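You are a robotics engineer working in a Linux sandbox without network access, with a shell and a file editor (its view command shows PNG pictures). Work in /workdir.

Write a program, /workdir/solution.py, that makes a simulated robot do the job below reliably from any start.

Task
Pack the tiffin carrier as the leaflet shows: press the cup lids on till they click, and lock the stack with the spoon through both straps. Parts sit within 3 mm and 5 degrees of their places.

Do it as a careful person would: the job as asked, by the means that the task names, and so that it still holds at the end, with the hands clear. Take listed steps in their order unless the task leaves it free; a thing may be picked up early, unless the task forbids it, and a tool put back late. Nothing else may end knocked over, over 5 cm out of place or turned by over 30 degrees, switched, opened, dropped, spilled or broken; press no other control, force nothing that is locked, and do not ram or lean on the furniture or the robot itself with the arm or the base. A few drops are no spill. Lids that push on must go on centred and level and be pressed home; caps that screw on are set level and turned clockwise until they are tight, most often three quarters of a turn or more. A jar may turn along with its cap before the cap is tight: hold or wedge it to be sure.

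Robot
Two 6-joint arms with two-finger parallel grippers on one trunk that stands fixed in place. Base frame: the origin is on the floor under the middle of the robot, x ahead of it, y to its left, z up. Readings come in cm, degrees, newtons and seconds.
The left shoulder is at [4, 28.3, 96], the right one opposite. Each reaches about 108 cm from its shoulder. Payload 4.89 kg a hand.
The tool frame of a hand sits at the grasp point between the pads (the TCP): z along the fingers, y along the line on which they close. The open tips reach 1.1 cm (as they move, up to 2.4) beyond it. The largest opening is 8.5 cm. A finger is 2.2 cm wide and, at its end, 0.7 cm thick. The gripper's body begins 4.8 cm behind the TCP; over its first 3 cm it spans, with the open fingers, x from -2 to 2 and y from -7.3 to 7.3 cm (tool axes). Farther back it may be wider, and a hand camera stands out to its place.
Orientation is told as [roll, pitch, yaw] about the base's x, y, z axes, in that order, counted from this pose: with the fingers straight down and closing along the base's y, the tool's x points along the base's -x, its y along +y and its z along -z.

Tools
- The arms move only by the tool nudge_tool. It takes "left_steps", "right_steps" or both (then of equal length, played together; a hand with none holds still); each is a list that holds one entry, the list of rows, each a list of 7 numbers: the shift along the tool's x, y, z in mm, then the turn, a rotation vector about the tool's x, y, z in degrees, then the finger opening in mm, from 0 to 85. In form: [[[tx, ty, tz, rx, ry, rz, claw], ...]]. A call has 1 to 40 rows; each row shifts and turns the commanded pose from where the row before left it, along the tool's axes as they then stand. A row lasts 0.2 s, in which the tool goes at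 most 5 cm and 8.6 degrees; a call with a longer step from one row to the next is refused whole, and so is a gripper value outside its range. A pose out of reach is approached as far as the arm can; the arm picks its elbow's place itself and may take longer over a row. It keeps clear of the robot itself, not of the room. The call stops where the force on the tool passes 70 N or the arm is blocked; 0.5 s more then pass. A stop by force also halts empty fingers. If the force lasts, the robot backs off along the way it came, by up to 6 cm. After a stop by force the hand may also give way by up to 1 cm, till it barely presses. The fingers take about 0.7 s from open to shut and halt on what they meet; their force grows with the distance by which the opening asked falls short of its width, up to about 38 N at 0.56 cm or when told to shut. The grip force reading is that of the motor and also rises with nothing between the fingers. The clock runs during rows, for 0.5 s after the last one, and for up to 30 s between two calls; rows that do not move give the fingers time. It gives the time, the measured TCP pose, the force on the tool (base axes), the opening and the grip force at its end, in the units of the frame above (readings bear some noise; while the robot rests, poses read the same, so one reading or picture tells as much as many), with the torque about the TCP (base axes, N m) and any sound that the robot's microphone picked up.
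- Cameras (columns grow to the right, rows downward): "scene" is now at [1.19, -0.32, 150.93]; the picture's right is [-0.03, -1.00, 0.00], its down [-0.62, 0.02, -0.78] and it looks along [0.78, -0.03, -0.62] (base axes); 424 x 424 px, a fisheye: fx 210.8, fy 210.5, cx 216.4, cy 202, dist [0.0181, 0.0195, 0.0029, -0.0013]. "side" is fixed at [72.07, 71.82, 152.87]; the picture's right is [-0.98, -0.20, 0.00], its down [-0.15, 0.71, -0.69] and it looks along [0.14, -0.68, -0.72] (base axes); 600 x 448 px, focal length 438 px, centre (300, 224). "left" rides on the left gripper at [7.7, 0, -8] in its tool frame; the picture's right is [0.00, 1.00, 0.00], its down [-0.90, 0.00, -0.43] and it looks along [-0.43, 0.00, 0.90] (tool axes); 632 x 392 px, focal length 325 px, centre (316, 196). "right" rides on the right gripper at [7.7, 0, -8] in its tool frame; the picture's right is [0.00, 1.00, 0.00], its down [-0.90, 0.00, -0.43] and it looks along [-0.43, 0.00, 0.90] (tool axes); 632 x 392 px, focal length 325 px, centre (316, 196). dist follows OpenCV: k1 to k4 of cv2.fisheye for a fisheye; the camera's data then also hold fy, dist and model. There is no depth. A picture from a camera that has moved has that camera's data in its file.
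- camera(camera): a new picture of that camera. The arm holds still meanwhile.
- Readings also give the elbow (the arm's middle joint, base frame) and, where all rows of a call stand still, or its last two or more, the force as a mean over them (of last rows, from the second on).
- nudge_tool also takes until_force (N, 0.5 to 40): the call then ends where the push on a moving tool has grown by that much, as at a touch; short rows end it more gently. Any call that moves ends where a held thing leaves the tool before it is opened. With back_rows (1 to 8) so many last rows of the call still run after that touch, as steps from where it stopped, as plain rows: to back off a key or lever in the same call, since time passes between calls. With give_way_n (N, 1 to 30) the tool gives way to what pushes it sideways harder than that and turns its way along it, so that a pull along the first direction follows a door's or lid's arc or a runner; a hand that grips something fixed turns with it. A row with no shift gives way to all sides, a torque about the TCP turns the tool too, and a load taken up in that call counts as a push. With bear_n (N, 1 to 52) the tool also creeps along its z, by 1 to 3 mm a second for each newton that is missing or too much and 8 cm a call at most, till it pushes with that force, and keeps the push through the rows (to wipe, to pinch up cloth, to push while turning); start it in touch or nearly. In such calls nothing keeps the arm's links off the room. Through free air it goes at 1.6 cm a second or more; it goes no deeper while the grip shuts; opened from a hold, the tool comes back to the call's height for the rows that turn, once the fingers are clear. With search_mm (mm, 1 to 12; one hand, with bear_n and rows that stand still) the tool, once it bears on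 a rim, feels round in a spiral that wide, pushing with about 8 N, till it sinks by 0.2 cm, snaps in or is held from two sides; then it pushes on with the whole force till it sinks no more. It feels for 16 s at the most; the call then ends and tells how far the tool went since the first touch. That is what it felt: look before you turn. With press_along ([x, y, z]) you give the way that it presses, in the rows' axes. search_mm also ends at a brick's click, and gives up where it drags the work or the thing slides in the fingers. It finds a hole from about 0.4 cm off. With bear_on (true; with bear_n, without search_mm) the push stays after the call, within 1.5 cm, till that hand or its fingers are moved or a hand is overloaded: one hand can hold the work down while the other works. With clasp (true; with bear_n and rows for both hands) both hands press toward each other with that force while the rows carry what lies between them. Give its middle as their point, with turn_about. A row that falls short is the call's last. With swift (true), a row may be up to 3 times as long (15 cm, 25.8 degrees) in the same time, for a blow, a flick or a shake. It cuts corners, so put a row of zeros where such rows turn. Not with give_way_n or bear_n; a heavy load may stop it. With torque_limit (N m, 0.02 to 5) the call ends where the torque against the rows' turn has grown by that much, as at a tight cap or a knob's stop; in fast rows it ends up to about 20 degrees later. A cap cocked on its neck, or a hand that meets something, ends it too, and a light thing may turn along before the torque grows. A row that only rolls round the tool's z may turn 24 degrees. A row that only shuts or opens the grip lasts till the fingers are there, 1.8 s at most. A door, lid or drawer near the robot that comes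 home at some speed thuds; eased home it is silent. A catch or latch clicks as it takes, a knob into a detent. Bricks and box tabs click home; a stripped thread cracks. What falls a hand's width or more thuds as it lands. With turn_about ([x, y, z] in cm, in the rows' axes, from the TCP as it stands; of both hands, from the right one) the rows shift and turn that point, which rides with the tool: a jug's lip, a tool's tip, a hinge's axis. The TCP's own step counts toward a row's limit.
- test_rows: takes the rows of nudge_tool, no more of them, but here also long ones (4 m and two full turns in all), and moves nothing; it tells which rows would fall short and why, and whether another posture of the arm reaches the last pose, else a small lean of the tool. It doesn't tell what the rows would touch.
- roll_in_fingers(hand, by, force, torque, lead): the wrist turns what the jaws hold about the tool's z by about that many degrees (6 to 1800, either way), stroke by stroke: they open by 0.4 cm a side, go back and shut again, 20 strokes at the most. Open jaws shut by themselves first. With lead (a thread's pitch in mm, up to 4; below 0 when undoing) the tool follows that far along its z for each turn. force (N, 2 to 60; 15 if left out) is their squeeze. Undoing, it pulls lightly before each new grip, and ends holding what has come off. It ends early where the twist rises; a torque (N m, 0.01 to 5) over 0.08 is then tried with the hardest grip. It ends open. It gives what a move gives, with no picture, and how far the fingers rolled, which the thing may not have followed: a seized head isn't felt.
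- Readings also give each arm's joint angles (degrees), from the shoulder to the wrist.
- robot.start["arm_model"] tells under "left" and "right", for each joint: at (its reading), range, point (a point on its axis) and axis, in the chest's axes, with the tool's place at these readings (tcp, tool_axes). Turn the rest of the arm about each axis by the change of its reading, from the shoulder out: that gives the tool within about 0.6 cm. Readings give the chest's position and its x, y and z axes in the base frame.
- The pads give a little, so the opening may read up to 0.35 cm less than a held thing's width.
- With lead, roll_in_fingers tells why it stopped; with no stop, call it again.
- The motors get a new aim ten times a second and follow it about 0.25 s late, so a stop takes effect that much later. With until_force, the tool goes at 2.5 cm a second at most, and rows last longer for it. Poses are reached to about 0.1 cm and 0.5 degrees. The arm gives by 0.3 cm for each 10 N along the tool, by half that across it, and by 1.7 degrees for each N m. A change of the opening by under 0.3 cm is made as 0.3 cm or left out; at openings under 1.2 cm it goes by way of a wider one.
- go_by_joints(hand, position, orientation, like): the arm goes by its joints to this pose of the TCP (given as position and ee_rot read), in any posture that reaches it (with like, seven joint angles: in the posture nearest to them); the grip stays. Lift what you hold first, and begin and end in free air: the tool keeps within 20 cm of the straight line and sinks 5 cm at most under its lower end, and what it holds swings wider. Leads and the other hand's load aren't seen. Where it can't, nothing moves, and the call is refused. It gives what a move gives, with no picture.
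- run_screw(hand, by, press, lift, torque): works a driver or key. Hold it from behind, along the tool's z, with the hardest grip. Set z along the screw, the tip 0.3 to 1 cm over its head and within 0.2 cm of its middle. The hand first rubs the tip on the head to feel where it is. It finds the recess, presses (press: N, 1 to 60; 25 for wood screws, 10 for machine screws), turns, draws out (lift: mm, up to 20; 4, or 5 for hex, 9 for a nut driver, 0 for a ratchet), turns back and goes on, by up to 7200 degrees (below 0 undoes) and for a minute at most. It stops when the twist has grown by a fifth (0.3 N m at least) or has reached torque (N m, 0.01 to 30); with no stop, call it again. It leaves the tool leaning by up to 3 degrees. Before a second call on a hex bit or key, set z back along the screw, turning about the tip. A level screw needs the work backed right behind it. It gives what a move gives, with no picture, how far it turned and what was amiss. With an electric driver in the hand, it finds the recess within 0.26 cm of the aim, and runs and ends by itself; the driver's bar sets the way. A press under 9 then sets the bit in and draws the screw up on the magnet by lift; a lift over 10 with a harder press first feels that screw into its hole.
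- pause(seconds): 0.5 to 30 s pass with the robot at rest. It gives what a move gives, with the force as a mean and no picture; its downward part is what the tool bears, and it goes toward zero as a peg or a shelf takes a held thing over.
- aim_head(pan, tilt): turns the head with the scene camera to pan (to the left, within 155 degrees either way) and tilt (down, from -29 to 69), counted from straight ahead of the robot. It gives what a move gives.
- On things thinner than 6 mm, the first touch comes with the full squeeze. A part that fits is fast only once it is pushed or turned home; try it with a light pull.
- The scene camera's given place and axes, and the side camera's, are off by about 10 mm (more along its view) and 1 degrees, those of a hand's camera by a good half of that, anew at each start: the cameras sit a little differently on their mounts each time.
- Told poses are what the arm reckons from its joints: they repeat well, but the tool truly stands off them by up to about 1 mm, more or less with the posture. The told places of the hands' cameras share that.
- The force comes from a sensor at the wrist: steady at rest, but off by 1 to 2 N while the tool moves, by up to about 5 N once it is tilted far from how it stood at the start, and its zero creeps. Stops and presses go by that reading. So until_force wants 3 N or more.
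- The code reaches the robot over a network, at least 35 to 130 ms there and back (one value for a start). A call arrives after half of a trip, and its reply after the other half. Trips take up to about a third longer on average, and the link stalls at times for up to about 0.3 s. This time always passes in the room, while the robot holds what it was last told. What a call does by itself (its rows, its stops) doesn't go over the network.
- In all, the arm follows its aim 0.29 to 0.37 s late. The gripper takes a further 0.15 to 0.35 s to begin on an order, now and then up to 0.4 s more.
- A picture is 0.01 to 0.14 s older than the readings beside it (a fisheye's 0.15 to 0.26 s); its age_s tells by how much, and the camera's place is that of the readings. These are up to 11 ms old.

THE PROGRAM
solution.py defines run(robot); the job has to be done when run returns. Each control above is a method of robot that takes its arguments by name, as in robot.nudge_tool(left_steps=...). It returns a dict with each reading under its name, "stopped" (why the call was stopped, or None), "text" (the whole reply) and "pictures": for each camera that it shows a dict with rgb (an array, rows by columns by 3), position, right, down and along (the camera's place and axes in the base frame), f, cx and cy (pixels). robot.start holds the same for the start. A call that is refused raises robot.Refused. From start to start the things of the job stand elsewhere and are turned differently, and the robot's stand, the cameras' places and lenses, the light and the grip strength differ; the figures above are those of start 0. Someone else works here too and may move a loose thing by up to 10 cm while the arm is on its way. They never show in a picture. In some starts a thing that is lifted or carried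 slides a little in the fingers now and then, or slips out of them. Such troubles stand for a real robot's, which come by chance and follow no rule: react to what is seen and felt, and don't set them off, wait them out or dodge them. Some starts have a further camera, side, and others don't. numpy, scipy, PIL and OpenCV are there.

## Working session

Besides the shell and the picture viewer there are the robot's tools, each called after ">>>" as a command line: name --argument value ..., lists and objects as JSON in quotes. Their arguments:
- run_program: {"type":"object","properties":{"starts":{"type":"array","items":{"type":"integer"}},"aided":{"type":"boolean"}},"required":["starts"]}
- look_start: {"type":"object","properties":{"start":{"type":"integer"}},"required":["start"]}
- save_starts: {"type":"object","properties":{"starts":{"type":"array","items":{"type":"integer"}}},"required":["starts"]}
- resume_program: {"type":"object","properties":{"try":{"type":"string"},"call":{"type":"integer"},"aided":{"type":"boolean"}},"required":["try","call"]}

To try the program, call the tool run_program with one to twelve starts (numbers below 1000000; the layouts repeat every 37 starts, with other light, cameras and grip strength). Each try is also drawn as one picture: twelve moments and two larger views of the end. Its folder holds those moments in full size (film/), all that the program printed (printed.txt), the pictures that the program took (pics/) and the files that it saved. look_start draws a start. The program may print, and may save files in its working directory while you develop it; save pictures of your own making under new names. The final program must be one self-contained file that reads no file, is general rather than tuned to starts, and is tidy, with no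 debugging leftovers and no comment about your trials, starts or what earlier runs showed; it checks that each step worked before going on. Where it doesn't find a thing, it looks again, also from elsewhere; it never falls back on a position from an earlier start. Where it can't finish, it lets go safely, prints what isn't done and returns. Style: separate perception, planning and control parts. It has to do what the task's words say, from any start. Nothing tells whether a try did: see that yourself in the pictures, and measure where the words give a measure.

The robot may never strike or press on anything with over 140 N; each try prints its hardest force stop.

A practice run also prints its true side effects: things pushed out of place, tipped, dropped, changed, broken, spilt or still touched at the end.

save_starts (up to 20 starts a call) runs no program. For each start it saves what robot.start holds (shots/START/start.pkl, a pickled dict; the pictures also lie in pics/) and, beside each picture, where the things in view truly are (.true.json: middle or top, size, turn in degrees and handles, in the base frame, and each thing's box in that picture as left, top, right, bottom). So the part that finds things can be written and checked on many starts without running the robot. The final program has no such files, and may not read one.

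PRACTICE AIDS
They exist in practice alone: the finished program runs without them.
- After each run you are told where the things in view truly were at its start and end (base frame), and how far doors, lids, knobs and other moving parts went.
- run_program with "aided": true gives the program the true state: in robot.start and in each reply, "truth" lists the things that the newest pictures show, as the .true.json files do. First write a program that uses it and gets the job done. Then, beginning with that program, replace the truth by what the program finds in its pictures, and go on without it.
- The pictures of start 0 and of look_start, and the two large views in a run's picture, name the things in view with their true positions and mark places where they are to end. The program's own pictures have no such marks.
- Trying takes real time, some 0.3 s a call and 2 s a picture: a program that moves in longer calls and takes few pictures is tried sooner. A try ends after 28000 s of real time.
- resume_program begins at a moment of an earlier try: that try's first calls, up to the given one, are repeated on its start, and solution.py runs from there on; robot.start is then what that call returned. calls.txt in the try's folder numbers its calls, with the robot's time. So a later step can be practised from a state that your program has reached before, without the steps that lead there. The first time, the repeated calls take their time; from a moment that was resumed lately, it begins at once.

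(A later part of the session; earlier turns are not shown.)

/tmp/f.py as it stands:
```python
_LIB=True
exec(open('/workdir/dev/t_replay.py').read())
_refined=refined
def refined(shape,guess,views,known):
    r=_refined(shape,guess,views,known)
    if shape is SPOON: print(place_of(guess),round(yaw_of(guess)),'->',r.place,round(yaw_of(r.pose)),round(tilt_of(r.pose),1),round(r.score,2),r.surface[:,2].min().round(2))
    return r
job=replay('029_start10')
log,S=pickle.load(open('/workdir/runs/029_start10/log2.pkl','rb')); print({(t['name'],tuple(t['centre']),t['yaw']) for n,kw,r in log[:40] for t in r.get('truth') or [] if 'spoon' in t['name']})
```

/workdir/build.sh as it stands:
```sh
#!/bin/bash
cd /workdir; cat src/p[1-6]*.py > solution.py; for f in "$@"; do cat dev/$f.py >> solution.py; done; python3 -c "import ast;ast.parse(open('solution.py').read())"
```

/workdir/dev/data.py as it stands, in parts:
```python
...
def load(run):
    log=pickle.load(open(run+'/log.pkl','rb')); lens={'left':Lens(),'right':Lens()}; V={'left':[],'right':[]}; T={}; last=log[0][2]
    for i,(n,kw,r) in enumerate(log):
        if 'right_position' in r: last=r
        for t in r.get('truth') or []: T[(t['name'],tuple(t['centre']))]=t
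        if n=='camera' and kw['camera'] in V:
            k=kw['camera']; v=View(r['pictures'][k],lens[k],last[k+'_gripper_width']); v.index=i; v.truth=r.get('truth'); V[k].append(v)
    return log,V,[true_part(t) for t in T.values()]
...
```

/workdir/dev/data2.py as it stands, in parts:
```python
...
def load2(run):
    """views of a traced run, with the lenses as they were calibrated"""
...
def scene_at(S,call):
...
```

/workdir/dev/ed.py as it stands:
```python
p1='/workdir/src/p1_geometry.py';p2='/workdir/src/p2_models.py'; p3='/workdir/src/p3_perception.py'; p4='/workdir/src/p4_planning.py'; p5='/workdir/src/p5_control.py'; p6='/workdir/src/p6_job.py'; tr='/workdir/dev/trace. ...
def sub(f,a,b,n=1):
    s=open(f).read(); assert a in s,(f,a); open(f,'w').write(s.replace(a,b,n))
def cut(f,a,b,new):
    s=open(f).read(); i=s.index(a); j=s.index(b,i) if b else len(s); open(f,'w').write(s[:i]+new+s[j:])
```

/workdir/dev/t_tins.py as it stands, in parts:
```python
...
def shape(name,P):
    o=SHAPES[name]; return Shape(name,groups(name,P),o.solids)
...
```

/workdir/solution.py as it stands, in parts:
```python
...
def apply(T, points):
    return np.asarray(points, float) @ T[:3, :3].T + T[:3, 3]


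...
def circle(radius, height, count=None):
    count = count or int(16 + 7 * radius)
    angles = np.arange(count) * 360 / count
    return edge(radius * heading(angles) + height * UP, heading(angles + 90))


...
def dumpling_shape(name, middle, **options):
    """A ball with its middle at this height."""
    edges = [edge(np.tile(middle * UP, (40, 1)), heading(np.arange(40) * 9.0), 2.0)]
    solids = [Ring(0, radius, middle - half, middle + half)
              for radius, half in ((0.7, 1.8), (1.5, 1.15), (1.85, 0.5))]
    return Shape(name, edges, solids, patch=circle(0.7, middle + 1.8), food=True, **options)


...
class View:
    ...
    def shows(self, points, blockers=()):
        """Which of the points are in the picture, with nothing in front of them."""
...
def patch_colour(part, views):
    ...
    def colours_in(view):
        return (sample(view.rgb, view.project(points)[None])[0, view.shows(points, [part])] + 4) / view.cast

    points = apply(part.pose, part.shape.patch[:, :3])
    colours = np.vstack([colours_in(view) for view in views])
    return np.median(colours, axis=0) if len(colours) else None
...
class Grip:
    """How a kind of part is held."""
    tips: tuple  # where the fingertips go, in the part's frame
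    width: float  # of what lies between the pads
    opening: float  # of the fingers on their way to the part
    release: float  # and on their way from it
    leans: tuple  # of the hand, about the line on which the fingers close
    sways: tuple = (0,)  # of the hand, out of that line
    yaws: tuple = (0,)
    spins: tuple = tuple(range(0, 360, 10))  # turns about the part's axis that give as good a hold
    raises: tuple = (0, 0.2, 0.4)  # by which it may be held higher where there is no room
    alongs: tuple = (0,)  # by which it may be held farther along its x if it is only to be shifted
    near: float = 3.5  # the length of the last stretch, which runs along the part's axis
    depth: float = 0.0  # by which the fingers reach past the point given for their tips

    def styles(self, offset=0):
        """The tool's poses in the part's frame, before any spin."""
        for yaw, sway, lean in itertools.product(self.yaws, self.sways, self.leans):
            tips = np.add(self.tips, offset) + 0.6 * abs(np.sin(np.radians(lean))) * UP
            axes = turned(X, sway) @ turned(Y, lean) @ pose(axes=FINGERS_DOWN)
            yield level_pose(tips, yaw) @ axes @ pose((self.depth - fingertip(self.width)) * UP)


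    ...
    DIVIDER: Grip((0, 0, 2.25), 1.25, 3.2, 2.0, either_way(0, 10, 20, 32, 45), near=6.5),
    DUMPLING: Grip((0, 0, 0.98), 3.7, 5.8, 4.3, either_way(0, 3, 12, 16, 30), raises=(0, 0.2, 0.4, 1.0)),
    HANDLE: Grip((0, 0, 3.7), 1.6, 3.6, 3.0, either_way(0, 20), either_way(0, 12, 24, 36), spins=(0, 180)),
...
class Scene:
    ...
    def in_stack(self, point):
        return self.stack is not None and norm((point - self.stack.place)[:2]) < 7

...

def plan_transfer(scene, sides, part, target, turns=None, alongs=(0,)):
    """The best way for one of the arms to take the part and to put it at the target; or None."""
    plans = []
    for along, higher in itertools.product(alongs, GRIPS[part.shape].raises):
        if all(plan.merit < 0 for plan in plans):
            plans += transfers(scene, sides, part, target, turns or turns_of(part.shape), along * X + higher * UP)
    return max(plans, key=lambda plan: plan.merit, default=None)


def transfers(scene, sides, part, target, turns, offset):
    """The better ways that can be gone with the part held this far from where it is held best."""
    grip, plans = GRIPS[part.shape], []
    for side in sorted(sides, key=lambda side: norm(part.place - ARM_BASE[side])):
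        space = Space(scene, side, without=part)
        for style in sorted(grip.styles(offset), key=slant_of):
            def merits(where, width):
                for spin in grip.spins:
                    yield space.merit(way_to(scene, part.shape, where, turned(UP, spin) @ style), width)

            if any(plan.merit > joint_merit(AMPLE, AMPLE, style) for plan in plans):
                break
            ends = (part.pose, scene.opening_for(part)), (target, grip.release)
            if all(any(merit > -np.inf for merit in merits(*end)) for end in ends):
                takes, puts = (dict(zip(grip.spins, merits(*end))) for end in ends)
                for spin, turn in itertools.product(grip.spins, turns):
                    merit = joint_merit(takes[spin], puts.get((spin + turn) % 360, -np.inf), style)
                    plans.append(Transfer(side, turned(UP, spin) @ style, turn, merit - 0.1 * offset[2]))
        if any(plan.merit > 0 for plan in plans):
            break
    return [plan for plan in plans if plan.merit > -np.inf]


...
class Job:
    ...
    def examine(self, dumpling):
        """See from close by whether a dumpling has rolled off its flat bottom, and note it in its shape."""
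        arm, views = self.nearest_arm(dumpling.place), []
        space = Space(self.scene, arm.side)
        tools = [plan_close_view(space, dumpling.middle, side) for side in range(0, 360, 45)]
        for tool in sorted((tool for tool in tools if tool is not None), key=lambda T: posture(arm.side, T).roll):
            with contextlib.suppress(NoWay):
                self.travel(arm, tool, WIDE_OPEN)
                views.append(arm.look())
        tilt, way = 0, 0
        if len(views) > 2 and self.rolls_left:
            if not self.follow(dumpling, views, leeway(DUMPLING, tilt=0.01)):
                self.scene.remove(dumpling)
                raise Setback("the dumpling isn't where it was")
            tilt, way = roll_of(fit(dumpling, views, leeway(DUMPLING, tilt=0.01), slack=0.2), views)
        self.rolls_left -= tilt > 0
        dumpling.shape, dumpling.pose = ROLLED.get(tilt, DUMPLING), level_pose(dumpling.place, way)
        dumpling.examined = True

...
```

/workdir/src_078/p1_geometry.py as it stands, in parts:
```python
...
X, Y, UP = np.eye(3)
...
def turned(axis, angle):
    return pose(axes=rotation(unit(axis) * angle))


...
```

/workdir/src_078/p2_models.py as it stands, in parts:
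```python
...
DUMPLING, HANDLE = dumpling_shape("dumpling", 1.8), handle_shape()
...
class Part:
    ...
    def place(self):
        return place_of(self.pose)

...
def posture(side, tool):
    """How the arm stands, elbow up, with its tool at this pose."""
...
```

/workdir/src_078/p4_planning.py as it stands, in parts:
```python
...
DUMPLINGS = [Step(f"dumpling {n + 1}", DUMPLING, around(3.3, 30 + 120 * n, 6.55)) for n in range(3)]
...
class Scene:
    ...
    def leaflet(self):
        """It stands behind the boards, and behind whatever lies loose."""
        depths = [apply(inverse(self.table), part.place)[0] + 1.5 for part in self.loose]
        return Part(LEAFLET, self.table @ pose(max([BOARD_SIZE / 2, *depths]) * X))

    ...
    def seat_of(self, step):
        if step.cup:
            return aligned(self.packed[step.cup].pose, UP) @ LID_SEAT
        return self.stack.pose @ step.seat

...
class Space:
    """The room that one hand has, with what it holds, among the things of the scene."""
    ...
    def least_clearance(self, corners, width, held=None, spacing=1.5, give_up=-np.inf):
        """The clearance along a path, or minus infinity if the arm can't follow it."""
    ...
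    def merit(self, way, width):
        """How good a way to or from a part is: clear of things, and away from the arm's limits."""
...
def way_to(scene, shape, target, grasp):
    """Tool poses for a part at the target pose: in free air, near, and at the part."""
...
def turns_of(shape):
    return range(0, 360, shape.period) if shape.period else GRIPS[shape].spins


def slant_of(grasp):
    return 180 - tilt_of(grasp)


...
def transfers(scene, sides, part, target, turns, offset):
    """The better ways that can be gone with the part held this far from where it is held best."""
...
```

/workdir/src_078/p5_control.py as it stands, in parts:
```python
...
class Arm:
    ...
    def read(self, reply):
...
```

```bash
cd /workdir; ./build.sh; grep -n -B4 -A2 "rolled dumpling isn't" runs/079_start181/out.txt | cut -c1-200 | head -40; echo; grep -n -B3 -A1 "slipped" runs/079_start177/out.txt | cut -c1-200 | head -70
```

```text
117-[369]   SEAT divider s0.60 off [ 0.   -0.04 -0.01] tilt 0.6 yaw 0.7 misfit 0.13 true [-0.06 -0.08  0.  ] 0
118-[386] ROLL (141, 195) 8 dumpling s0.75 tilt 0.0/141 err [-0.02  0.01  0.  ]
119-[386] PICK rolled dumpling [ 80.47 -49.39  74.  ] right slant 37 merit 0.92 t=598 sim=900
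120-[391]    follow 1 False rolled dumpling s0.52 tilt 0.0/141 err [-0.08  0.01 -0.1 ] raw s0.67 z 73.95 t 0.0
121:Setback: the rolled dumpling isn't where it was.
122-[399]    stack 3 stack s0.53 tilt 0.0/0 err [-0.03  0.04  0.12] yaw -0.5
123-[399]   SEAT divider s0.58 off [-0.   -0.03 -0.03] tilt 0.3 yaw 0.4 misfit 0.12 true [-0.06 -0.08  0.  ] 0
--
127-[439] ROLL (0, 0) 7 dumpling s0.64 tilt 0.0/0 err [ 0.    0.04 -0.01]
128-[456] ROLL (141, 195) 8 dumpling s0.75 tilt 0.0/141 err [-0.02  0.01  0.03]
129-[456] PICK rolled dumpling [ 80.47 -49.4   74.  ] right slant 37 merit 0.92 t=658 sim=1016
130-[459]    follow 1 False rolled dumpling s0.51 tilt 0.0/141 err [-0.03 -0.   -0.1 ] raw s0.53 z 73.95 t 0.0
131:Setback: the rolled dumpling isn't where it was.
132-[466]    stack 3 stack s0.55 tilt 0.0/0 err [-0.03  0.03  0.12] yaw -0.5
133-[466]   SEAT divider s0.58 off [-0.   -0.03 -0.03] tilt 0.4 yaw 0.4 misfit 0.13 true [-0.06 -0.08  0.  ] 0
--
135-[476]    now missing [] dumpling s0.80 tilt 0.4/141 err [0.02 0.01 0.08]
136-[493] ROLL (141, 195) 8 dumpling s0.76 tilt 0.0/141 err [-0.02  0.01  0.02]
137-[493] PICK rolled dumpling [ 80.47 -49.4   74.  ] right slant 37 merit 0.92 t=686 sim=1078
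138-[498]    follow 1 False rolled dumpling s0.52 tilt 0.0/141 err [-0.08  0.02 -0.1 ] raw s0.67 z 73.97 t 0.0
139:Setback: the rolled dumpling isn't where it was.
140-[506]    stack 3 stack s0.53 tilt 0.0/0 err [-0.02  0.05  0.12] yaw -0.6
141-[506]   SEAT divider s0.59 off [-0.   -0.04 -0.01] tilt 0.4 yaw 0.6 misfit 0.13 true [-0.06 -0.08  0.  ] 0
--
143-[516]    now missing [] dumpling s0.80 tilt 0.3/141 err [0.01 0.02 0.06]
144-[533] ROLL (141, 195) 8 dumpling s0.75 tilt 0.0/141 err [-0.02  0.01  0.02]
145-[533] PICK rolled dumpling [ 80.47 -49.4   74.  ] right slant 37 merit 0.92 t=718 sim=1146
146-[538]    follow 1 False rolled dumpling s0.54 tilt 0.0/141 err [-0.04 -0.01 -0.1 ] raw s0.68 z 73.96 t 0.0
147:Setback: the rolled dumpling isn't where it was.
148-[546]    stack 3 stack s0.55 tilt 0.0/0 err [-0.02  0.04  0.13] yaw -0.5
149-[546]   SEAT divider s0.57 off [-0.   -0.04 -0.  ] tilt 0.5 yaw 0.6 misfit 0.13 true [-0.06 -0.08  0.  ] 0
--
151-[556]    now missing [] dumpling s0.80 tilt 0.7/141 err [0.04 0.02 0.09]
152-[573] ROLL (141, 195) 8 dumpling s0.76 tilt 0.0/141 err [-0.02  0.01  0.02]
153-[573] PICK rolled dumpling [ 80.47 -49.39  74.  ] right slant 37 merit 0.92 t=748 sim=1215
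154-[576]    follow 1 False rolled dumpling s0.54 tilt 0.0/141 err [-0.03  0.01 -0.1 ] raw s0.55 z 73.95 t 0.0
155:Setback: the rolled dumpling isn't where it was.
156-[583]    stack 3 stack s0.55 tilt 0.0/0 err [-0.02  0.02  0.14] yaw -0.5
157-[583]   SEAT divider s0.58 off [-0.   -0.02 -0.01] tilt 0.4 yaw 0.5 misfit 0.10 true [-0.06 -0.08  0.  ] 0
--

144-[483]   stock
145-[483] PICK dumpling [ 96.7  -39.33  75.6 ] right slant 12 merit 0.04 t=659 sim=1077
146-[488]    follow 2 True dumpling s0.57 tilt 0.0/0 err [0.03 0.05 0.  ] raw s0.58 z 75.62 t 0.0
147:Setback: the dumpling slipped out of the fingers.
148-[534]    stack 3 stack s0.53 tilt 0.0/0 err [-0.09  0.09  0.15] yaw 0.2
--
157-[568]   stock
158-[568] PICK dumpling [ 96.71 -39.28  75.6 ] right slant 12 merit 0.04 t=720 sim=1216
159-[573]    follow 2 True dumpling s0.55 tilt 0.0/0 err [0.03 0.1  0.  ] raw s0.56 z 75.63 t 0.0
160:Setback: the dumpling slipped out of the fingers.
161-[612]    stack 3 stack s0.54 tilt 0.0/0 err [-0.09  0.09  0.13] yaw 0.1
--
170-[647]   stock
171-[647] PICK dumpling [ 96.63 -39.33  75.6 ] right slant 12 merit 0.04 t=773 sim=1350
172-[652]    follow 2 True dumpling s0.56 tilt 0.0/0 err [ 0.05  0.08 -0.  ] raw s0.57 z 75.60 t 0.0
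173:Setback: the dumpling slipped out of the fingers.
174-[691]    stack 3 stack s0.54 tilt 0.0/0 err [-0.11  0.09  0.13] yaw 0.1
--
183-[725]   stock
184-[725] PICK dumpling [ 96.64 -39.28  75.6 ] right slant 12 merit 0.04 t=851 sim=1482
185-[730]    follow 2 True dumpling s0.57 tilt 0.0/0 err [ 0.03 -0.    0.  ] raw s0.58 z 75.63 t 0.0
186:Setback: the dumpling slipped out of the fingers.
187-[769]    stack 3 stack s0.52 tilt 0.0/0 err [-0.1   0.1   0.14] yaw 0.0
--
196-[804]   stock
197-[804] PICK dumpling [ 96.58 -39.23  75.6 ] right slant 12 merit 0.04 t=929 sim=1616
198-[809]    follow 2 True dumpling s0.57 tilt 0.0/0 err [-0.03  0.04  0.  ] raw s0.57 z 75.63 t 0.0
199:Setback: the dumpling slipped out of the fingers.
200-[848]    stack 3 stack s0.53 tilt 0.0/0 err [-0.1   0.11  0.11] yaw 0.0
--
209-[882]   stock
210-[882] PICK dumpling [ 96.54 -39.29  75.6 ] right slant 12 merit 0.04 t=1008 sim=1748
211-[887]    follow 2 True dumpling s0.56 tilt 0.0/0 err [0.04 0.1  0.  ] raw s0.55 z 75.63 t 0.0
212:Setback: the dumpling slipped out of the fingers.
213-[926]    stack 3 stack s0.53 tilt 0.0/0 err [-0.08  0.09  0.15] yaw 0.1
--
222-[961]   stock
223-[961] PICK dumpling [ 96.51 -39.31  75.6 ] right slant 12 merit 0.04 t=1088 sim=1882
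224-[966]    follow 2 True dumpling s0.54 tilt 0.0/0 err [0.   0.09 0.  ] raw s0.54 z 75.63 t 0.0
225:Setback: the dumpling slipped out of the fingers.
226-[1012]    stack 3 stack s0.53 tilt 0.0/0 err [-0.09  0.09  0.14] yaw 0.3
--
235-[1046]   stock
236-[1046] PICK dumpling [ 96.44 -39.3   75.6 ] right slant 12 merit 0.04 t=1161 sim=2023
237-[1051]    follow 2 True dumpling s0.56 tilt 0.0/0 err [-0.04  0.08  0.  ] raw s0.56 z 75.63 t 0.0
238:Setback: the dumpling slipped out of the fingers.
239-[1090]    stack 3 stack s0.53 tilt 0.0/0 err [-0.09  0.08  0.14] yaw 0.2
--
248-[1125]   stock
249-[1125] PICK dumpling [ 96.44 -39.3   75.6 ] right slant 12 merit 0.04 t=1217 sim=2158
250-[1130]    follow 2 True dumpling s0.57 tilt 0.0/0 err [0.03 0.09 0.  ] raw s0.57 z 75.63 t 0.0
251:Setback: the dumpling slipped out of the fingers.
252-[1169]    stack 3 stack s0.53 tilt 0.0/0 err [-0.1   0.1   0.13] yaw 0.1
--
261-[1204]   stock
262-[1204] PICK dumpling [ 96.39 -39.3   75.6 ] right slant 12 merit 0.04 t=1282 sim=2292
263-[1209]    follow 2 True dumpling s0.57 tilt 0.0/0 err [-0.    0.08  0.  ] raw s0.57 z 75.63 t 0.0
264:Setback: the dumpling slipped out of the fingers.
265-[1248]    stack 3 stack s0.53 tilt 0.0/0 err [-0.09  0.1   0.14] yaw 0.2
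--
274-[1282]   stock
275-[1282] PICK dumpling [ 96.38 -39.23  75.6 ] right slant 12 merit 0.04 t=1361 sim=2426
276-[1287]    follow 2 True dumpling s0.58 tilt 0.0/0 err [-0.01  0.07  0.  ] raw s0.59 z 75.63 t 0.0
277:Setback: the dumpling slipped out of the fingers.
278-[1326]    stack 3 stack s0.53 tilt 0.0/0 err [-0.1   0.1   0.14] yaw 0.1
--
287-[1361]   stock
288-[1361] PICK dumpling [ 96.33 -39.14  75.6 ] right slant 12 merit 0.04 t=1439 sim=2559
289-[1366]    follow 2 True dumpling s0.58 tilt 0.0/0 err [0.01 0.04 0.  ] raw s0.58 z 75.61 t 0.0
290:Setback: the dumpling slipped out of the fingers.
```

```bash
cd /workdir; cat dev/calls.py; cat dev/show.py; OMP_NUM_THREADS=1 python3 dev/calls.py 079_start177 483-528 | cut -c1-190; grep -c slipped runs/079_start177/out.txt; tail -60 runs/079_start177/out.txt | grep -n -i "pick\|held\|slipped" | cut -c1-150
```

```text
import sys,pickle
log,S=pickle.load(open(f'/workdir/runs/{sys.argv[1]}/log2.pkl','rb'))
for rg in sys.argv[2:]:
    a,b=map(int,rg.split('-'))
    for i in range(a,min(b+1,len(log))):
        n,kw,r=log[i]
        if n=='nudge_tool':
            s='right' if 'right_steps' in kw else 'left'; rows=kw[s+'_steps'][0]
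            print(i,s[0],len(rows),'uf',kw.get('until_force'),'claw %.1f'%rows[-1][6],'t',r['time_s'],r[s+'_position'],r[s+'_ee_rot'],'F',r.get(s+'_mean force',r[s+'_wrist_force']),'T',r[s+'_torque'],'w',r[s+'_gripper_width'],'gf',r[s+'_grip_force'],(r['stopped'] or '')[8:70],r.get('heard',''))
        elif n=='camera': print(i,'camera')
    print()
# show.py RUN i j k ... : hand views with the true parts drawn on them
exec(open('/workdir/dev/data2.py').read())
run='/workdir/runs/'+sys.argv[1]; log,S,idx,view=load2(run)
raw='raw' in sys.argv; ims=[]
for a in sys.argv[2:]:
    if a=='raw': continue
    v=view(min(idx,key=lambda i:abs(i-int(a)))); im=draw(v,[] if raw else v.truth)
    cv2.putText(im,str(v.index),(5,20),0,.6,(0,255,255),2); ims.append(im)
while len(ims)%2: ims.append(0*ims[0])
cv2.imwrite('/workdir/pics/m1.png',np.vstack([np.hstack(ims[i:i+2]) for i in range(0,len(ims),2)]))
483 camera
484 r 13 uf None claw 58.0 t 1086.8 [95.2, -39.07, 97.75] [0.3, -12.1, -9.9] F [0.07, -0.45, -1.45] T [0.01, -0.09, -0.05] w 5.85 gf 0.1  
485 r 4 uf None claw 58.0 t 1088.3 [95.06, -39.04, 88.93] [-0.2, -11.9, -9.8] F [-0.1, -0.32, -1.93] T [0.06, -0.1, -0.02] w 5.85 gf 0.1  
486 camera
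487 r 14 uf 6.0 claw 58.0 t 1091.9 [96.33, -39.18, 83.47] [-0.2, -11.9, -9.8] F [-0.3, -0.44, -1.54] T [0.06, -0.13, -0.01] w 5.85 gf 0.0  
488 camera
489 r 9 uf 6.0 claw 58.0 t 1094.5 [96.26, -39.25, 79.99] [0.3, -11.9, -10.4] F [-0.13, -0.51, -1.34] T [0.1, -0.11, -0.01] w 5.85 gf 0.0  
490 r 1 uf None claw 44.5 t 1095.8 [96.26, -39.25, 79.99] [0.3, -11.9, -10.4] F [-0.25, -0.56, -1.3] T [0.11, -0.12, -0.01] w 4.45 gf 0.0  
491 r 1 uf None claw 40.5 t 1097.3 [96.26, -39.25, 79.99] [0.3, -11.9, -10.4] F [-0.25, -0.58, -1.25] T [0.04, -0.1, -0.01] w 4.06 gf 0.1  
492 r 1 uf None claw 37.0 t 1098.8 [96.26, -39.25, 79.99] [0.3, -11.9, -10.4] F [-0.28, -0.57, -1.25] T [0.09, -0.09, -0.01] w 3.71 gf 0.1  
493 r 1 uf None claw 37.0 t 1099.7 [96.26, -39.25, 79.99] [0.3, -11.9, -10.4] F [-0.27, -0.57, -1.26] T [0.1, -0.13, -0.01] w 3.71 gf 0.1  
494 r 1 uf None claw 37.0 t 1100.6 [96.26, -39.25, 79.99] [0.3, -11.9, -10.4] F [-0.27, -0.63, -1.23] T [0.07, -0.1, -0.01] w 3.71 gf 0.1  
495 r 1 uf None claw 37.0 t 1101.5 [96.26, -39.25, 79.99] [0.3, -11.9, -10.4] F [-0.26, -0.61, -1.23] T [0.1, -0.06, 0.0] w 3.71 gf 0.1  
496 r 1 uf None claw 37.0 t 1102.3 [96.26, -39.25, 79.99] [0.3, -11.9, -10.4] F [-0.2, -0.61, -1.24] T [0.08, -0.09, -0.01] w 3.71 gf 0.1  
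497 r 1 uf None claw 37.0 t 1103.2 [96.26, -39.25, 79.99] [0.3, -11.9, -10.4] F [-0.21, -0.55, -1.27] T [0.1, -0.09, -0.01] w 3.71 gf 0.1  
498 r 1 uf None claw 39.8 t 1104.7 [96.26, -39.25, 79.99] [0.3, -11.9, -10.4] F [-0.2, -0.59, -1.26] T [0.09, -0.08, -0.01] w 4.06 gf 0.1  
499 r 1 uf None claw 36.3 t 1106.2 [96.26, -39.25, 79.99] [0.3, -11.9, -10.4] F [-0.25, -0.58, -1.28] T [0.04, -0.09, -0.02] w 3.63 gf 0.4  
500 r 1 uf None claw 36.3 t 1107.1 [96.26, -39.25, 79.99] [0.3, -11.9, -10.4] F [-0.3, -0.57, -1.29] T [0.09, -0.07, -0.01] w 3.63 gf 0.1  
501 r 1 uf None claw 36.3 t 1108.0 [96.26, -39.25, 79.99] [0.3, -11.9, -10.4] F [-0.27, -0.54, -1.3] T [0.06, -0.12, -0.02] w 3.63 gf 0.0  
502 r 1 uf None claw 36.3 t 1108.9 [96.26, -39.25, 79.99] [0.3, -11.9, -10.4] F [-0.28, -0.53, -1.28] T [0.06, -0.14, -0.02] w 3.63 gf 0.0  
503 r 1 uf None claw 36.3 t 1109.8 [96.26, -39.25, 79.99] [0.3, -11.9, -10.4] F [-0.3, -0.51, -1.31] T [0.05, -0.11, -0.01] w 3.63 gf 0.2  
504 r 1 uf None claw 36.3 t 1110.7 [96.26, -39.25, 79.99] [0.3, -11.9, -10.4] F [-0.27, -0.51, -1.34] T [0.03, -0.09, -0.03] w 3.63 gf 0.0  
505 r 1 uf None claw 39.1 t 1112.2 [96.26, -39.25, 79.99] [0.3, -11.9, -10.4] F [-0.23, -0.5, -1.36] T [0.08, -0.08, -0.01] w 3.94 gf 0.1  
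506 r 1 uf None claw 35.6 t 1113.7 [96.26, -39.25, 80.0] [0.3, -11.9, -10.4] F [-0.31, -0.47, -1.31] T [0.03, -0.09, -0.02] w 3.55 gf 0.4  
507 r 1 uf None claw 35.6 t 1114.6 [96.26, -39.25, 80.0] [0.3, -11.9, -10.4] F [-0.25, -0.44, -1.32] T [0.06, -0.07, -0.02] w 3.55 gf 0.8  
508 r 1 uf None claw 35.6 t 1115.5 [96.26, -39.25, 80.0] [0.3, -11.9, -10.4] F [-0.22, -0.46, -1.26] T [0.06, -0.09, -0.02] w 3.55 gf 0.3  
509 r 1 uf None claw 35.6 t 1116.4 [96.26, -39.25, 80.0] [0.3, -11.9, -10.4] F [-0.21, -0.47, -1.28] T [0.03, -0.1, -0.02] w 3.55 gf 0.6  
510 r 1 uf None claw 35.6 t 1117.2 [96.26, -39.25, 80.0] [0.3, -11.9, -10.4] F [-0.21, -0.4, -1.23] T [0.09, -0.06, -0.01] w 3.55 gf 0.2  
511 r 1 uf None claw 35.6 t 1118.1 [96.26, -39.25, 80.0] [0.3, -11.9, -10.4] F [-0.25, -0.41, -1.24] T [0.07, -0.09, -0.01] w 3.55 gf 0.2  
512 r 1 uf None claw 38.4 t 1119.6 [96.26, -39.25, 79.99] [0.3, -11.9, -10.4] F [-0.19, -0.42, -1.44] T [0.07, -0.07, -0.02] w 3.82 gf 0.1  
513 r 1 uf None claw 34.9 t 1121.1 [96.26, -39.25, 80.0] [0.3, -11.9, -10.4] F [-0.29, -0.39, -1.44] T [0.07, -0.09, -0.01] w 3.47 gf 1.0  
514 r 1 uf None claw 34.9 t 1122.0 [96.26, -39.25, 80.0] [0.3, -11.9, -10.4] F [-0.26, -0.37, -1.34] T [0.08, -0.06, -0.02] w 3.47 gf 1.0  
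515 r 1 uf None claw 34.9 t 1122.9 [96.26, -39.25, 80.0] [0.3, -11.9, -10.4] F [-0.25, -0.4, -1.35] T [0.07, -0.1, -0.01] w 3.47 gf 0.5  
516 r 1 uf None claw 34.9 t 1123.8 [96.26, -39.25, 80.0] [0.3, -11.9, -10.4] F [-0.28, -0.41, -1.37] T [0.02, -0.12, -0.03] w 3.47 gf 0.3  
517 r 1 uf None claw 34.9 t 1124.7 [96.26, -39.25, 80.0] [0.3, -11.9, -10.4] F [-0.25, -0.45, -1.39] T [0.08, -0.11, -0.02] w 3.47 gf 0.9  
518 r 1 uf None claw 34.9 t 1125.5 [96.26, -39.25, 80.0] [0.3, -11.9, -10.4] F [-0.26, -0.43, -1.4] T [0.08, -0.13, -0.01] w 3.47 gf 1.0  
519 r 9 uf 9.0 claw 34.9 t 1128.0 [96.26, -39.29, 83.47] [-0.2, -11.9, -9.8] F [-0.04, 0.28, -1.52] T [0.01, -0.07, -0.07] w 3.43 gf 0.1  
520 r 8 uf None claw 34.9 t 1130.4 [95.19, -39.38, 100.87] [-0.2, -11.9, -9.8] F [-0.87, 0.04, -1.41] T [-0.09, -0.17, -0.08] w 3.43 gf 0.1  
521 r 19 uf None claw 34.9 t 1134.9 [69.56, 1.62, 100.86] [-0.1, -12.4, 0.1] F [-0.35, 0.15, -1.41] T [0.0, -0.05, -0.03] w 3.43 gf 0.0  
522 r 3 uf None claw 34.9 t 1136.2 [69.54, 1.64, 98.36] [0.0, -11.9, 0.1] F [0.08, 0.13, -1.92] T [0.04, -0.02, 0.0] w 3.43 gf 0.0  
523 camera
524 r 1 uf None claw 34.9 t 1137.2 [69.54, 1.64, 98.37] [0.0, -11.9, 0.1] F [-0.01, 0.09, -1.68] T [0.0, -0.04, -0.01] w 3.43 gf 0.0  
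525 r 1 uf None claw 34.9 t 1138.0 [69.54, 1.64, 98.37] [0.0, -11.9, 0.1] F [-0.03, 0.08, -1.65] T [-0.03, -0.08, -0.02] w 3.43 gf 0.1  
526 r 1 uf None claw 34.9 t 1138.9 [69.54, 1.64, 98.37] [0.0, -11.9, 0.1] F [-0.05, 0.09, -1.7] T [-0.05, -0.05, -0.02] w 3.43 gf 0.0  
527 r 1 uf None claw 34.9 t 1139.8 [69.54, 1.64, 98.37] [0.0, -11.9, 0.1] F [-0.06, 0.07, -1.7] T [-0.01, -0.08, -0.02] w 3.43 gf 0.1  
528 r 1 uf None claw 34.9 t 1140.7 [69.54, 1.64, 98.37] [0.0, -11.9, 0.1] F [-0.01, 0.07, -1.66] T [0.02, -0.03, -0.01] w 3.43 gf 0.2  

16
6:[1811] PICK flatbread tin [95.04 46.92 75.43] left slant 0 merit 1.65 t=1884 sim=3326
8:[1826]    held flatbread tin s0.53 tilt 0.1/1 err [ 0.06 -0.    0.05] moved [ 0.    0.03  0.   -0.    0.    0.01]
10:[1829]    held flatbread tin s0.50 tilt 0.3/1 err [0.06 0.03 0.08] moved [ 0.   -0.    0.   -0.   -0.    0.01]
17:[1843] PICK cover [70.63 43.18 75.6 ] left slant 0 merit 1.23 t=1927 sim=3394
19:[1856]    held cover s0.51 tilt 0.1/0 err [ 0.07 -0.02  0.04] moved [-0.01 -0.05  0.    0.    0.    0.14]
21:[1859]    held cover s0.54 tilt 0.1/0 err [0.06 0.05 0.04] moved [-0.   -0.04  0.    0.    0.    0.02]
28:[1873] PICK handle [ 92.47 -21.44  76.4 ] right slant 12 merit 1.53 t=1962 sim=3459
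30:[1887]    held handle s0.58 tilt 0.5/0 err [-0.05  0.09 -0.01] yaw 0.4 moved [ 0.    0.14 -0.   -0.   -0.    0.05]
32:[1890]    held handle s0.56 tilt 0.4/0 err [-0.07  0.02  0.02] yaw 0.8 moved [-0.01  0.04 -0.    0.   -0.   -0.42]
39:[1906] PICK spoon [ 98.27 -24.88  76.8 ] right slant 24 merit 0.43 t=1996 sim=3521
41:[1918]    held spoon s0.50 tilt 0.0/3 err [-0.09 -0.02 -0.06] yaw -0.3 moved [ 0.11  0.04  0.    0.   -0.   -0.38]
42:[1920]    held spoon s0.61 tilt 0.1/3 err [-0.11  0.1  -0.05] yaw 0.1 moved [-0.   -0.01 -0.    0.   -0.    0.08]
53:[1939] PICK threaded spoon [75.4  -2.24 91.09] right slant 26 merit 1.39 t=2056 sim=3623
```

```bash
cd /workdir; OMP_NUM_THREADS=1 python3 dev/calls.py 079_start181 386-392 | cut -c1-190; OMP_NUM_THREADS=1 python3 dev/show.py 079_start181 391 raw; cp pics/m1.png pics/m2.png
```

```text
386 camera
387 r 3 uf None claw 58.0 t 903.9 [82.05, -49.58, 86.31] [-0.2, -20.0, 180.0] F [0.53, 0.56, 1.19] T [-0.16, 0.06, 0.07] w 5.85 gf 0.0  
388 r 26 uf None claw 58.0 t 909.8 [75.57, -50.74, 86.25] [0.3, -37.3, 14.6] F [-1.46, 1.03, -1.16] T [-0.07, -0.25, -0.06] w 5.85 gf 0.1  
389 camera
390 r 16 uf 6.0 claw 58.0 t 913.8 [79.5, -49.72, 80.74] [-0.2, -36.9, 14.9] F [-1.83, 0.39, -0.5] T [-0.05, -0.22, -0.04] w 5.85 gf 0.0  
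391 camera
392 r 16 uf 9.0 claw 58.0 t 917.8 [75.65, -50.75, 86.25] [-0.2, -36.9, 14.9] F [-1.62, 0.91, -1.21] T [-0.08, -0.26, -0.07] w 5.85 gf 0.1  
```

```bash
cd /workdir; cat > /tmp/t5.py <<'EOF'
exec(open('/workdir/dev/data2.py').read())
log,S,idx,view=load2('/workdir/runs/079_start177'); sc=scene_at(S,483)
print([(p.shape.name,p.place.round(1)) for p in sc.loose], list(s.name for s in sc.packed), sc.leaflet.place)
p=max((p for p in sc.loose if p.shape is DUMPLING),key=lambda p:p.place[0])
st=[s for s in DUMPLINGS if s not in sc.packed][0]
for h in (0,.2,.4,.6,1.):
    pl=transfers(sc,['right','left'],p,sc.seat_of(st),turns_of(DUMPLING),h*UP)
    b=max(pl,key=lambda q:q.merit,default=None)
    if b:
        sp=Space(sc,b.side,without=p); w=way_to(sc,DUMPLING,p.pose,b.grasp); w2=way_to(sc,DUMPLING,sc.seat_of(st)@turned(UP,b.turn),b.grasp)
        print(h,round(b.merit,2),round(slant_of(b.grasp)),'take',sp.merit(w,5.8),sp.least_clearance(w,5.8),posture(b.side,w[0]).reach,'put',sp.merit(w2,4.3))
EOF
OMP_NUM_THREADS=1 python3 /tmp/t5.py; grep -h "PICK dumpling" runs/07[37]*/out.txt | awk '{for(i=1;i<=NF;i++) if($i=="merit") print $(i+1)}' | sort -n | tr '\n' ' '
```

```text
[('handle', array([ 92.5, -21.4,  76.4])), ('spoon', array([ 98.3, -24.9,  76.8])), ('dumpling', array([ 96.7, -39.3,  75.6])), ('cover', array([70.6, 43.2, 75.6])), ('flatbread tin', array([95. , 46.9, 75.4]))] ['divider', 'dumpling 1', 'dumpling 2'] [100.01   1.49  74.  ]
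0.4 -0.06 12 take 1.1310603259896643 1.6173809662910088 75.3750743702889 put -0.10125576397440404
0.6 -0.08 12 take 1.1302903228965924 1.8173809662910116 75.41357452494249 put -0.10265787259279058
1.0 0.04 12 take 1.1999648441128494 1.3296166380232117 74.7823833637064 put 0.01800374772613826
0.27 0.29 0.30 0.30 0.30 0.31 0.31 0.31 0.31 0.31 0.31 0.31 0.31 0.31 0.31 0.31 0.31 0.31 0.31 0.31 0.31 0.31 0.31 0.31 0.31 0.31 0.32 0.32 0.35 0.36 0.37 0.37 0.37 0.37 0.37 0.37 0.37 0.37 0.37 0.37 0.37 0.37 0.37 0.37 0.37 0.37 0.37 0.37 0.37 0.38 0.39 0.41 0.41 0.41 0.41 0.41 0.41 0.41 0.41 0.41 0.41 0.41 0.41 0.41 0.41 0.41 0.41 0.41 0.41 0.41 0.41 0.41 
```

View /workdir/pics/m2.png

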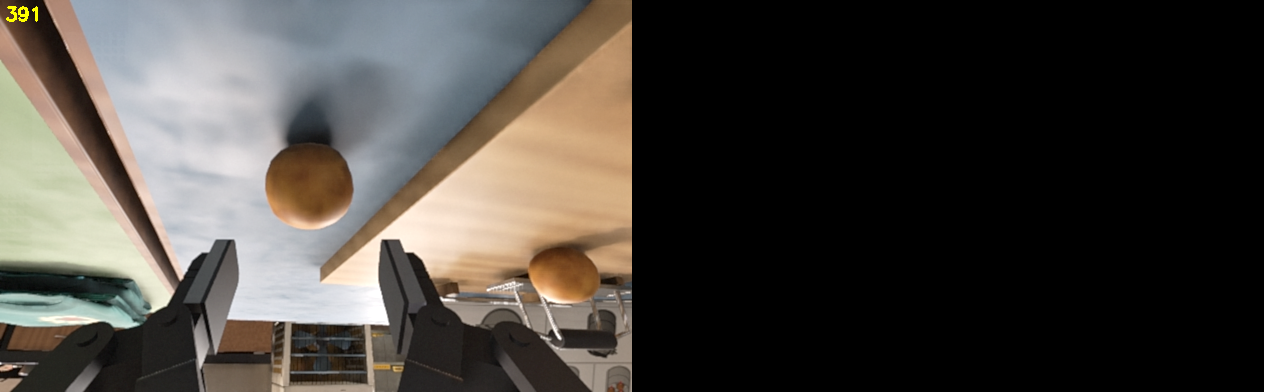

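```bash
cd /workdir; for d in src_0[67]*; do echo $d $(grep -o "raises=([^)]*)" $d/p4_planning.py); done; cat > /tmp/t6.py <<'EOF'
import re,glob,pickle
for f in sorted(glob.glob('/workdir/runs/07[0-9]*/out.txt')):
    L=open(f).read().split('\n'); log=None
    for k,l in enumerate(L):
        m=re.match(r'\[(\d+)\] PICK dumpling \[(.*?)\] (\w+) slant (\d+) merit (\S+)',l)
        if not m: continue
        if log is None: log,S=pickle.load(open(f.replace('out.txt','log2.pkl'),'rb'))
        p=list(map(float,m[2].split())); i=int(m[1])
        z=next((r[m[3]+'_position'][2] for n,kw,r in log[i+1:i+16] if n=='nudge_tool' and m[3]+'_steps' in kw and kw[m[3]+'_steps'][0][-1][6]<42),None)
        if z and (z-p[2]>3.6 or p[2]>78) and '079_start177' not in f: print(f.split('/')[3],i,p,m[4],m[5],round(z-p[2],2),'|',next((x[:60] for x in L[k+1:k+6] if 'Setback' in x or 'held' in x),''))
EOF
python3 /tmp/t6.py
```

```text
src_063
src_066
src_067 raises=(0, 0.2, 0.4, 1.0)
src_072 raises=(0, 0.2, 0.4, 1.0)
src_073 raises=(0, 0.2, 0.4, 1.0)
src_077 raises=(0, 0.2, 0.4, 1.0)
src_078 raises=(0, 0.2, 0.4, 1.0)
074_start152 114 [71.96, -8.77, 80.46] 12 0.22 3.5 | [121]    REPLY stopped in row 1 (right hand): the held thing
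074_start152 282 [72.22, -3.07, 80.46] 12 0.21 3.49 | [299]    held dumpling s0.63 tilt 0.3/0 err [-0.03  0.06  0.
076_start14 799 [94.37, -13.41, 74.24] 12 0.04 4.12 | Setback: the dumpling slipped out of the fingers.
076_start14 858 [94.35, -13.43, 74.25] 12 0.04 4.07 | [876]    held dumpling s0.65 tilt 0.3/76 err [ 0.07  0.02 -0
079_start174 610 [76.18, -1.27, 80.55] 16 0.11 3.38 | [626]    held dumpling s0.59 tilt 0.2/0 err [-0.13  0.22  0.
079_start181 724 [76.5, 3.26, 80.55] 12 0.01 4.39 | [740]    held dumpling s0.38 tilt 0.1/142 err [-0.07  0.06 -
```

```bash
cd /workdir; cat > /tmp/e1.py <<'EOF'
exec(open('/workdir/dev/ed.py').read())
sub(p4,"    raises: tuple = (0, 0.2, 0.4)  # by which it may be held higher where there is no room\n","")
sub(p4,", raises=(0, 0.2, 0.4, 1.0))",")")
cut(p4,"def plan_transfer(","def transfers(",'''def plan_transfer(scene, sides, part, target, turns=None, alongs=(0,)):
    """The best way for one of the arms to take the part and to put it at the target; or None.

    Where there is little room it is held a little higher. A dumpling's top gives a poor hold, which
    serves only to get it out of the stack.
    """
    plans, turns = [], turns or turns_of(part.shape)
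    for along, higher in itertools.product(alongs, (0, 0.2, 0.4)):
        if all(plan.merit < 0 for plan in plans):
            plans += transfers(scene, sides, part, target, turns, along * X + higher * UP)
    if not plans and part.shape is DUMPLING and scene.in_stack(part.place):
        plans = transfers(scene, sides, part, target, turns, 1.0 * UP)
    return max(plans, key=lambda plan: plan.merit, default=None)


''')
sub(p2,"patch=circle(0.7, middle + 1.8), food=True","patch=circle(0.7, middle + 1.2), food=True")
sub(p3,"view.shows(points, [part])] + 4) / view.cast\n\n    points = apply(part.pose, part.shape.patch[:, :3])\n",
"view.shows(points, blockers)] + 4) / view.cast\n\n    points = apply(part.pose, part.shape.patch[:, :3])\n    blockers = [] if part.shape.kind is DUMPLING else [part]  # a ball's patch lies within it, to show from all sides\n")
sub(p6,"if len(views) > 2 and self.rolls_left:","if len(views) > 2:")
sub(p6,"""        self.rolls_left -= tilt > 0
""","""        if tilt and not self.rolls_left:
            print("A dumpling can't be stood on its flat bottom, and is packed as it lies.")
            tilt = 0
        self.rolls_left -= tilt > 0
""")
EOF
python3 /tmp/e1.py; ./build.sh; awk 'length>115' solution.py; grep -n "" runs/078_start183/calls.txt | sed -n '1,4p' | cut -c1-300; grep -n "" runs/078_start183/calls.txt | wc -l
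```

```text
    blockers = [] if part.shape.kind is DUMPLING else [part]  # a ball's patch lies within it, to show from all sides
1:1 1.7 s nudge_tool
2:2 4.8 s nudge_tool
3:3 9.6 s nudge_tool
4:4 9.7 s camera
714
```

```bash
cd /workdir; cat > /tmp/e1.py <<'EOF'
exec(open('/workdir/dev/ed.py').read())
sub(p3,"[part]  # a ball's patch lies within it, to show from all sides","[part]  # a ball's patch lies inside it")
EOF
python3 /tmp/e1.py; ./build.sh; awk 'length>115' solution.py; grep -n "PICK divider" runs/079_start183/out.txt; python3 - <<'EOF'
import os
a=sorted(os.listdir('/workdir/runs/078_start183/pics')); print(len(a), a[:6], a[-3:])
L=[l.split() for l in open('/workdir/runs/078_start183/calls.txt')]
cams=[int(l[0]) for l in L if l[-1]=='camera']; print([(k+1,c) for k,c in enumerate(cams) if 320<c<420])
L=[l.split() for l in open('/workdir/runs/079_start183/calls.txt')]
cams=[int(l[0]) for l in L if l[-1]=='camera']; print([(k+1,c) for k,c in enumerate(cams) if 320<c<420])
EOF
```

```text
109:[340] PICK divider [ 83.44 -50.43  75.6 ] right slant 0 merit 1.68 t=544 sim=817
352 ['000_left.json', '000_left.png', '000_right.json', '000_right.png', '000_scene.json', '000_scene.png'] ['769_right.png', '771_right.json', '771_right.png']
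[(74, 322), (75, 326), (76, 336), (77, 338), (78, 340), (79, 345), (80, 347), (81, 359), (82, 361), (83, 363), (84, 366), (85, 368), (86, 370), (87, 372), (88, 374), (89, 377), (90, 379), (91, 387), (92, 390), (93, 401), (94, 403), (95, 405), (96, 408), (97, 410), (98, 412), (99, 414), (100, 416), (101, 418)]
[(74, 322), (75, 326), (76, 336), (77, 338), (78, 340), (79, 345), (80, 347), (81, 355), (82, 358), (83, 369), (84, 371), (85, 373), (86, 376), (87, 378), (88, 380), (89, 382), (90, 384), (91, 386), (92, 388), (93, 390), (94, 392), (95, 394), (96, 396), (97, 398), (98, 400), (99, 402), (100, 404), (101, 406), (102, 409), (103, 411), (104, 414), (105, 416), (106, 418)]
```

```bash
cd /workdir; python3 - <<'EOF'
import os,cv2,numpy as np
d='/workdir/runs/078_start183/pics/'
a=sorted((f for f in os.listdir(d) if f.endswith('png') and not f.startswith('000')),key=lambda f:int(f.split('_')[0])); print(len(a),a[77:92])
ims=[cv2.imread(d+a[k-1]) for k in (79,80,89,90)]
cv2.imwrite('/workdir/pics/m1.png',np.vstack([np.hstack(ims[:2]),np.hstack(ims[2:])]))
EOF
sed -n '345,358p' runs/078_start183/calls.txt | tr '\n' ';'; OMP_NUM_THREADS=1 python3 dev/calls.py 079_start183 345-352 | cut -c1-190
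```

```text
172 ['387_left.png', '393_right.png', '395_right.png', '407_right.png', '409_right.png', '411_right.png', '415_right.png', '417_right.png', '419_right.png', '421_right.png', '423_right.png', '426_right.png', '428_right.png', '436_right.png', '440_right.png']
345 831.5 s camera;346 835.1 s nudge_tool;347 835.2 s camera;348 839.0 s nudge_tool;349 840.5 s nudge_tool;350 841.6 s nudge_tool;351 842.7 s nudge_tool;352 843.8 s nudge_tool;353 845.0 s nudge_tool;354 846.9 s nudge_tool;355 850.6 s nudge_tool;356 854.1 s nudge_tool;357 856.3 s nudge_tool;358 860.4 s nudge_tool;345 camera
346 r 14 uf 6.0 claw 32.0 t 832.5 [83.43, -50.54, 86.79] [0.4, -0.1, 11.1] F [-0.15, -0.23, 0.3] T [0.01, -0.03, 0.04] w 3.23 gf 0.1  
347 camera
348 r 15 uf 6.0 claw 32.0 t 836.4 [83.46, -50.56, 80.33] [0.0, 0.2, 10.6] F [-0.46, -0.19, 0.28] T [0.0, -0.08, 0.03] w 3.23 gf 0.1  
349 r 1 uf None claw 0.0 t 837.9 [83.46, -50.56, 80.34] [0.0, 0.2, 10.6] F [-0.51, -0.13, 0.44] T [0.02, -0.06, 0.03] w 1.28 gf 34.6  
350 r 2 uf None claw 0.0 t 839.0 [83.46, -50.56, 80.34] [0.0, 0.2, 10.6] F [-0.45, -0.17, 0.54] T [0.0, -0.06, 0.03] w 1.28 gf 34.9  
351 r 15 uf 9.0 claw 0.0 t 842.7 [83.44, -50.54, 86.76] [0.0, 0.2, 10.6] F [-0.43, 0.05, -0.46] T [0.0, -0.08, 0.03] w 1.28 gf 35.1  
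352 r 7 uf None claw 0.0 t 844.9 [83.41, -50.54, 101.2] [0.0, 0.2, 10.6] F [-0.73, -0.11, -0.18] T [0.02, -0.08, 0.03] w 1.28 gf 34.7  
```

View /workdir/pics/m1.png

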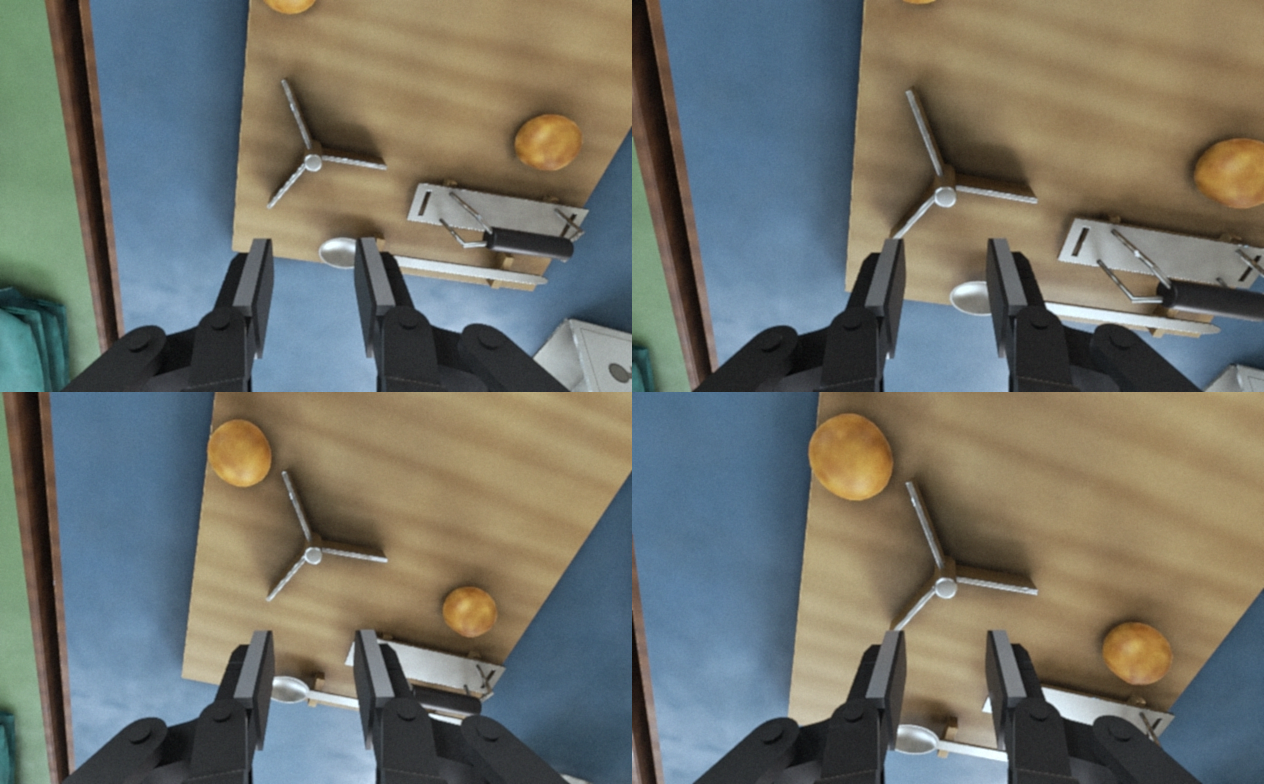

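```bash
cd /workdir; cp -r src src_080; ./build.sh trace
```

```text
(no output)
```

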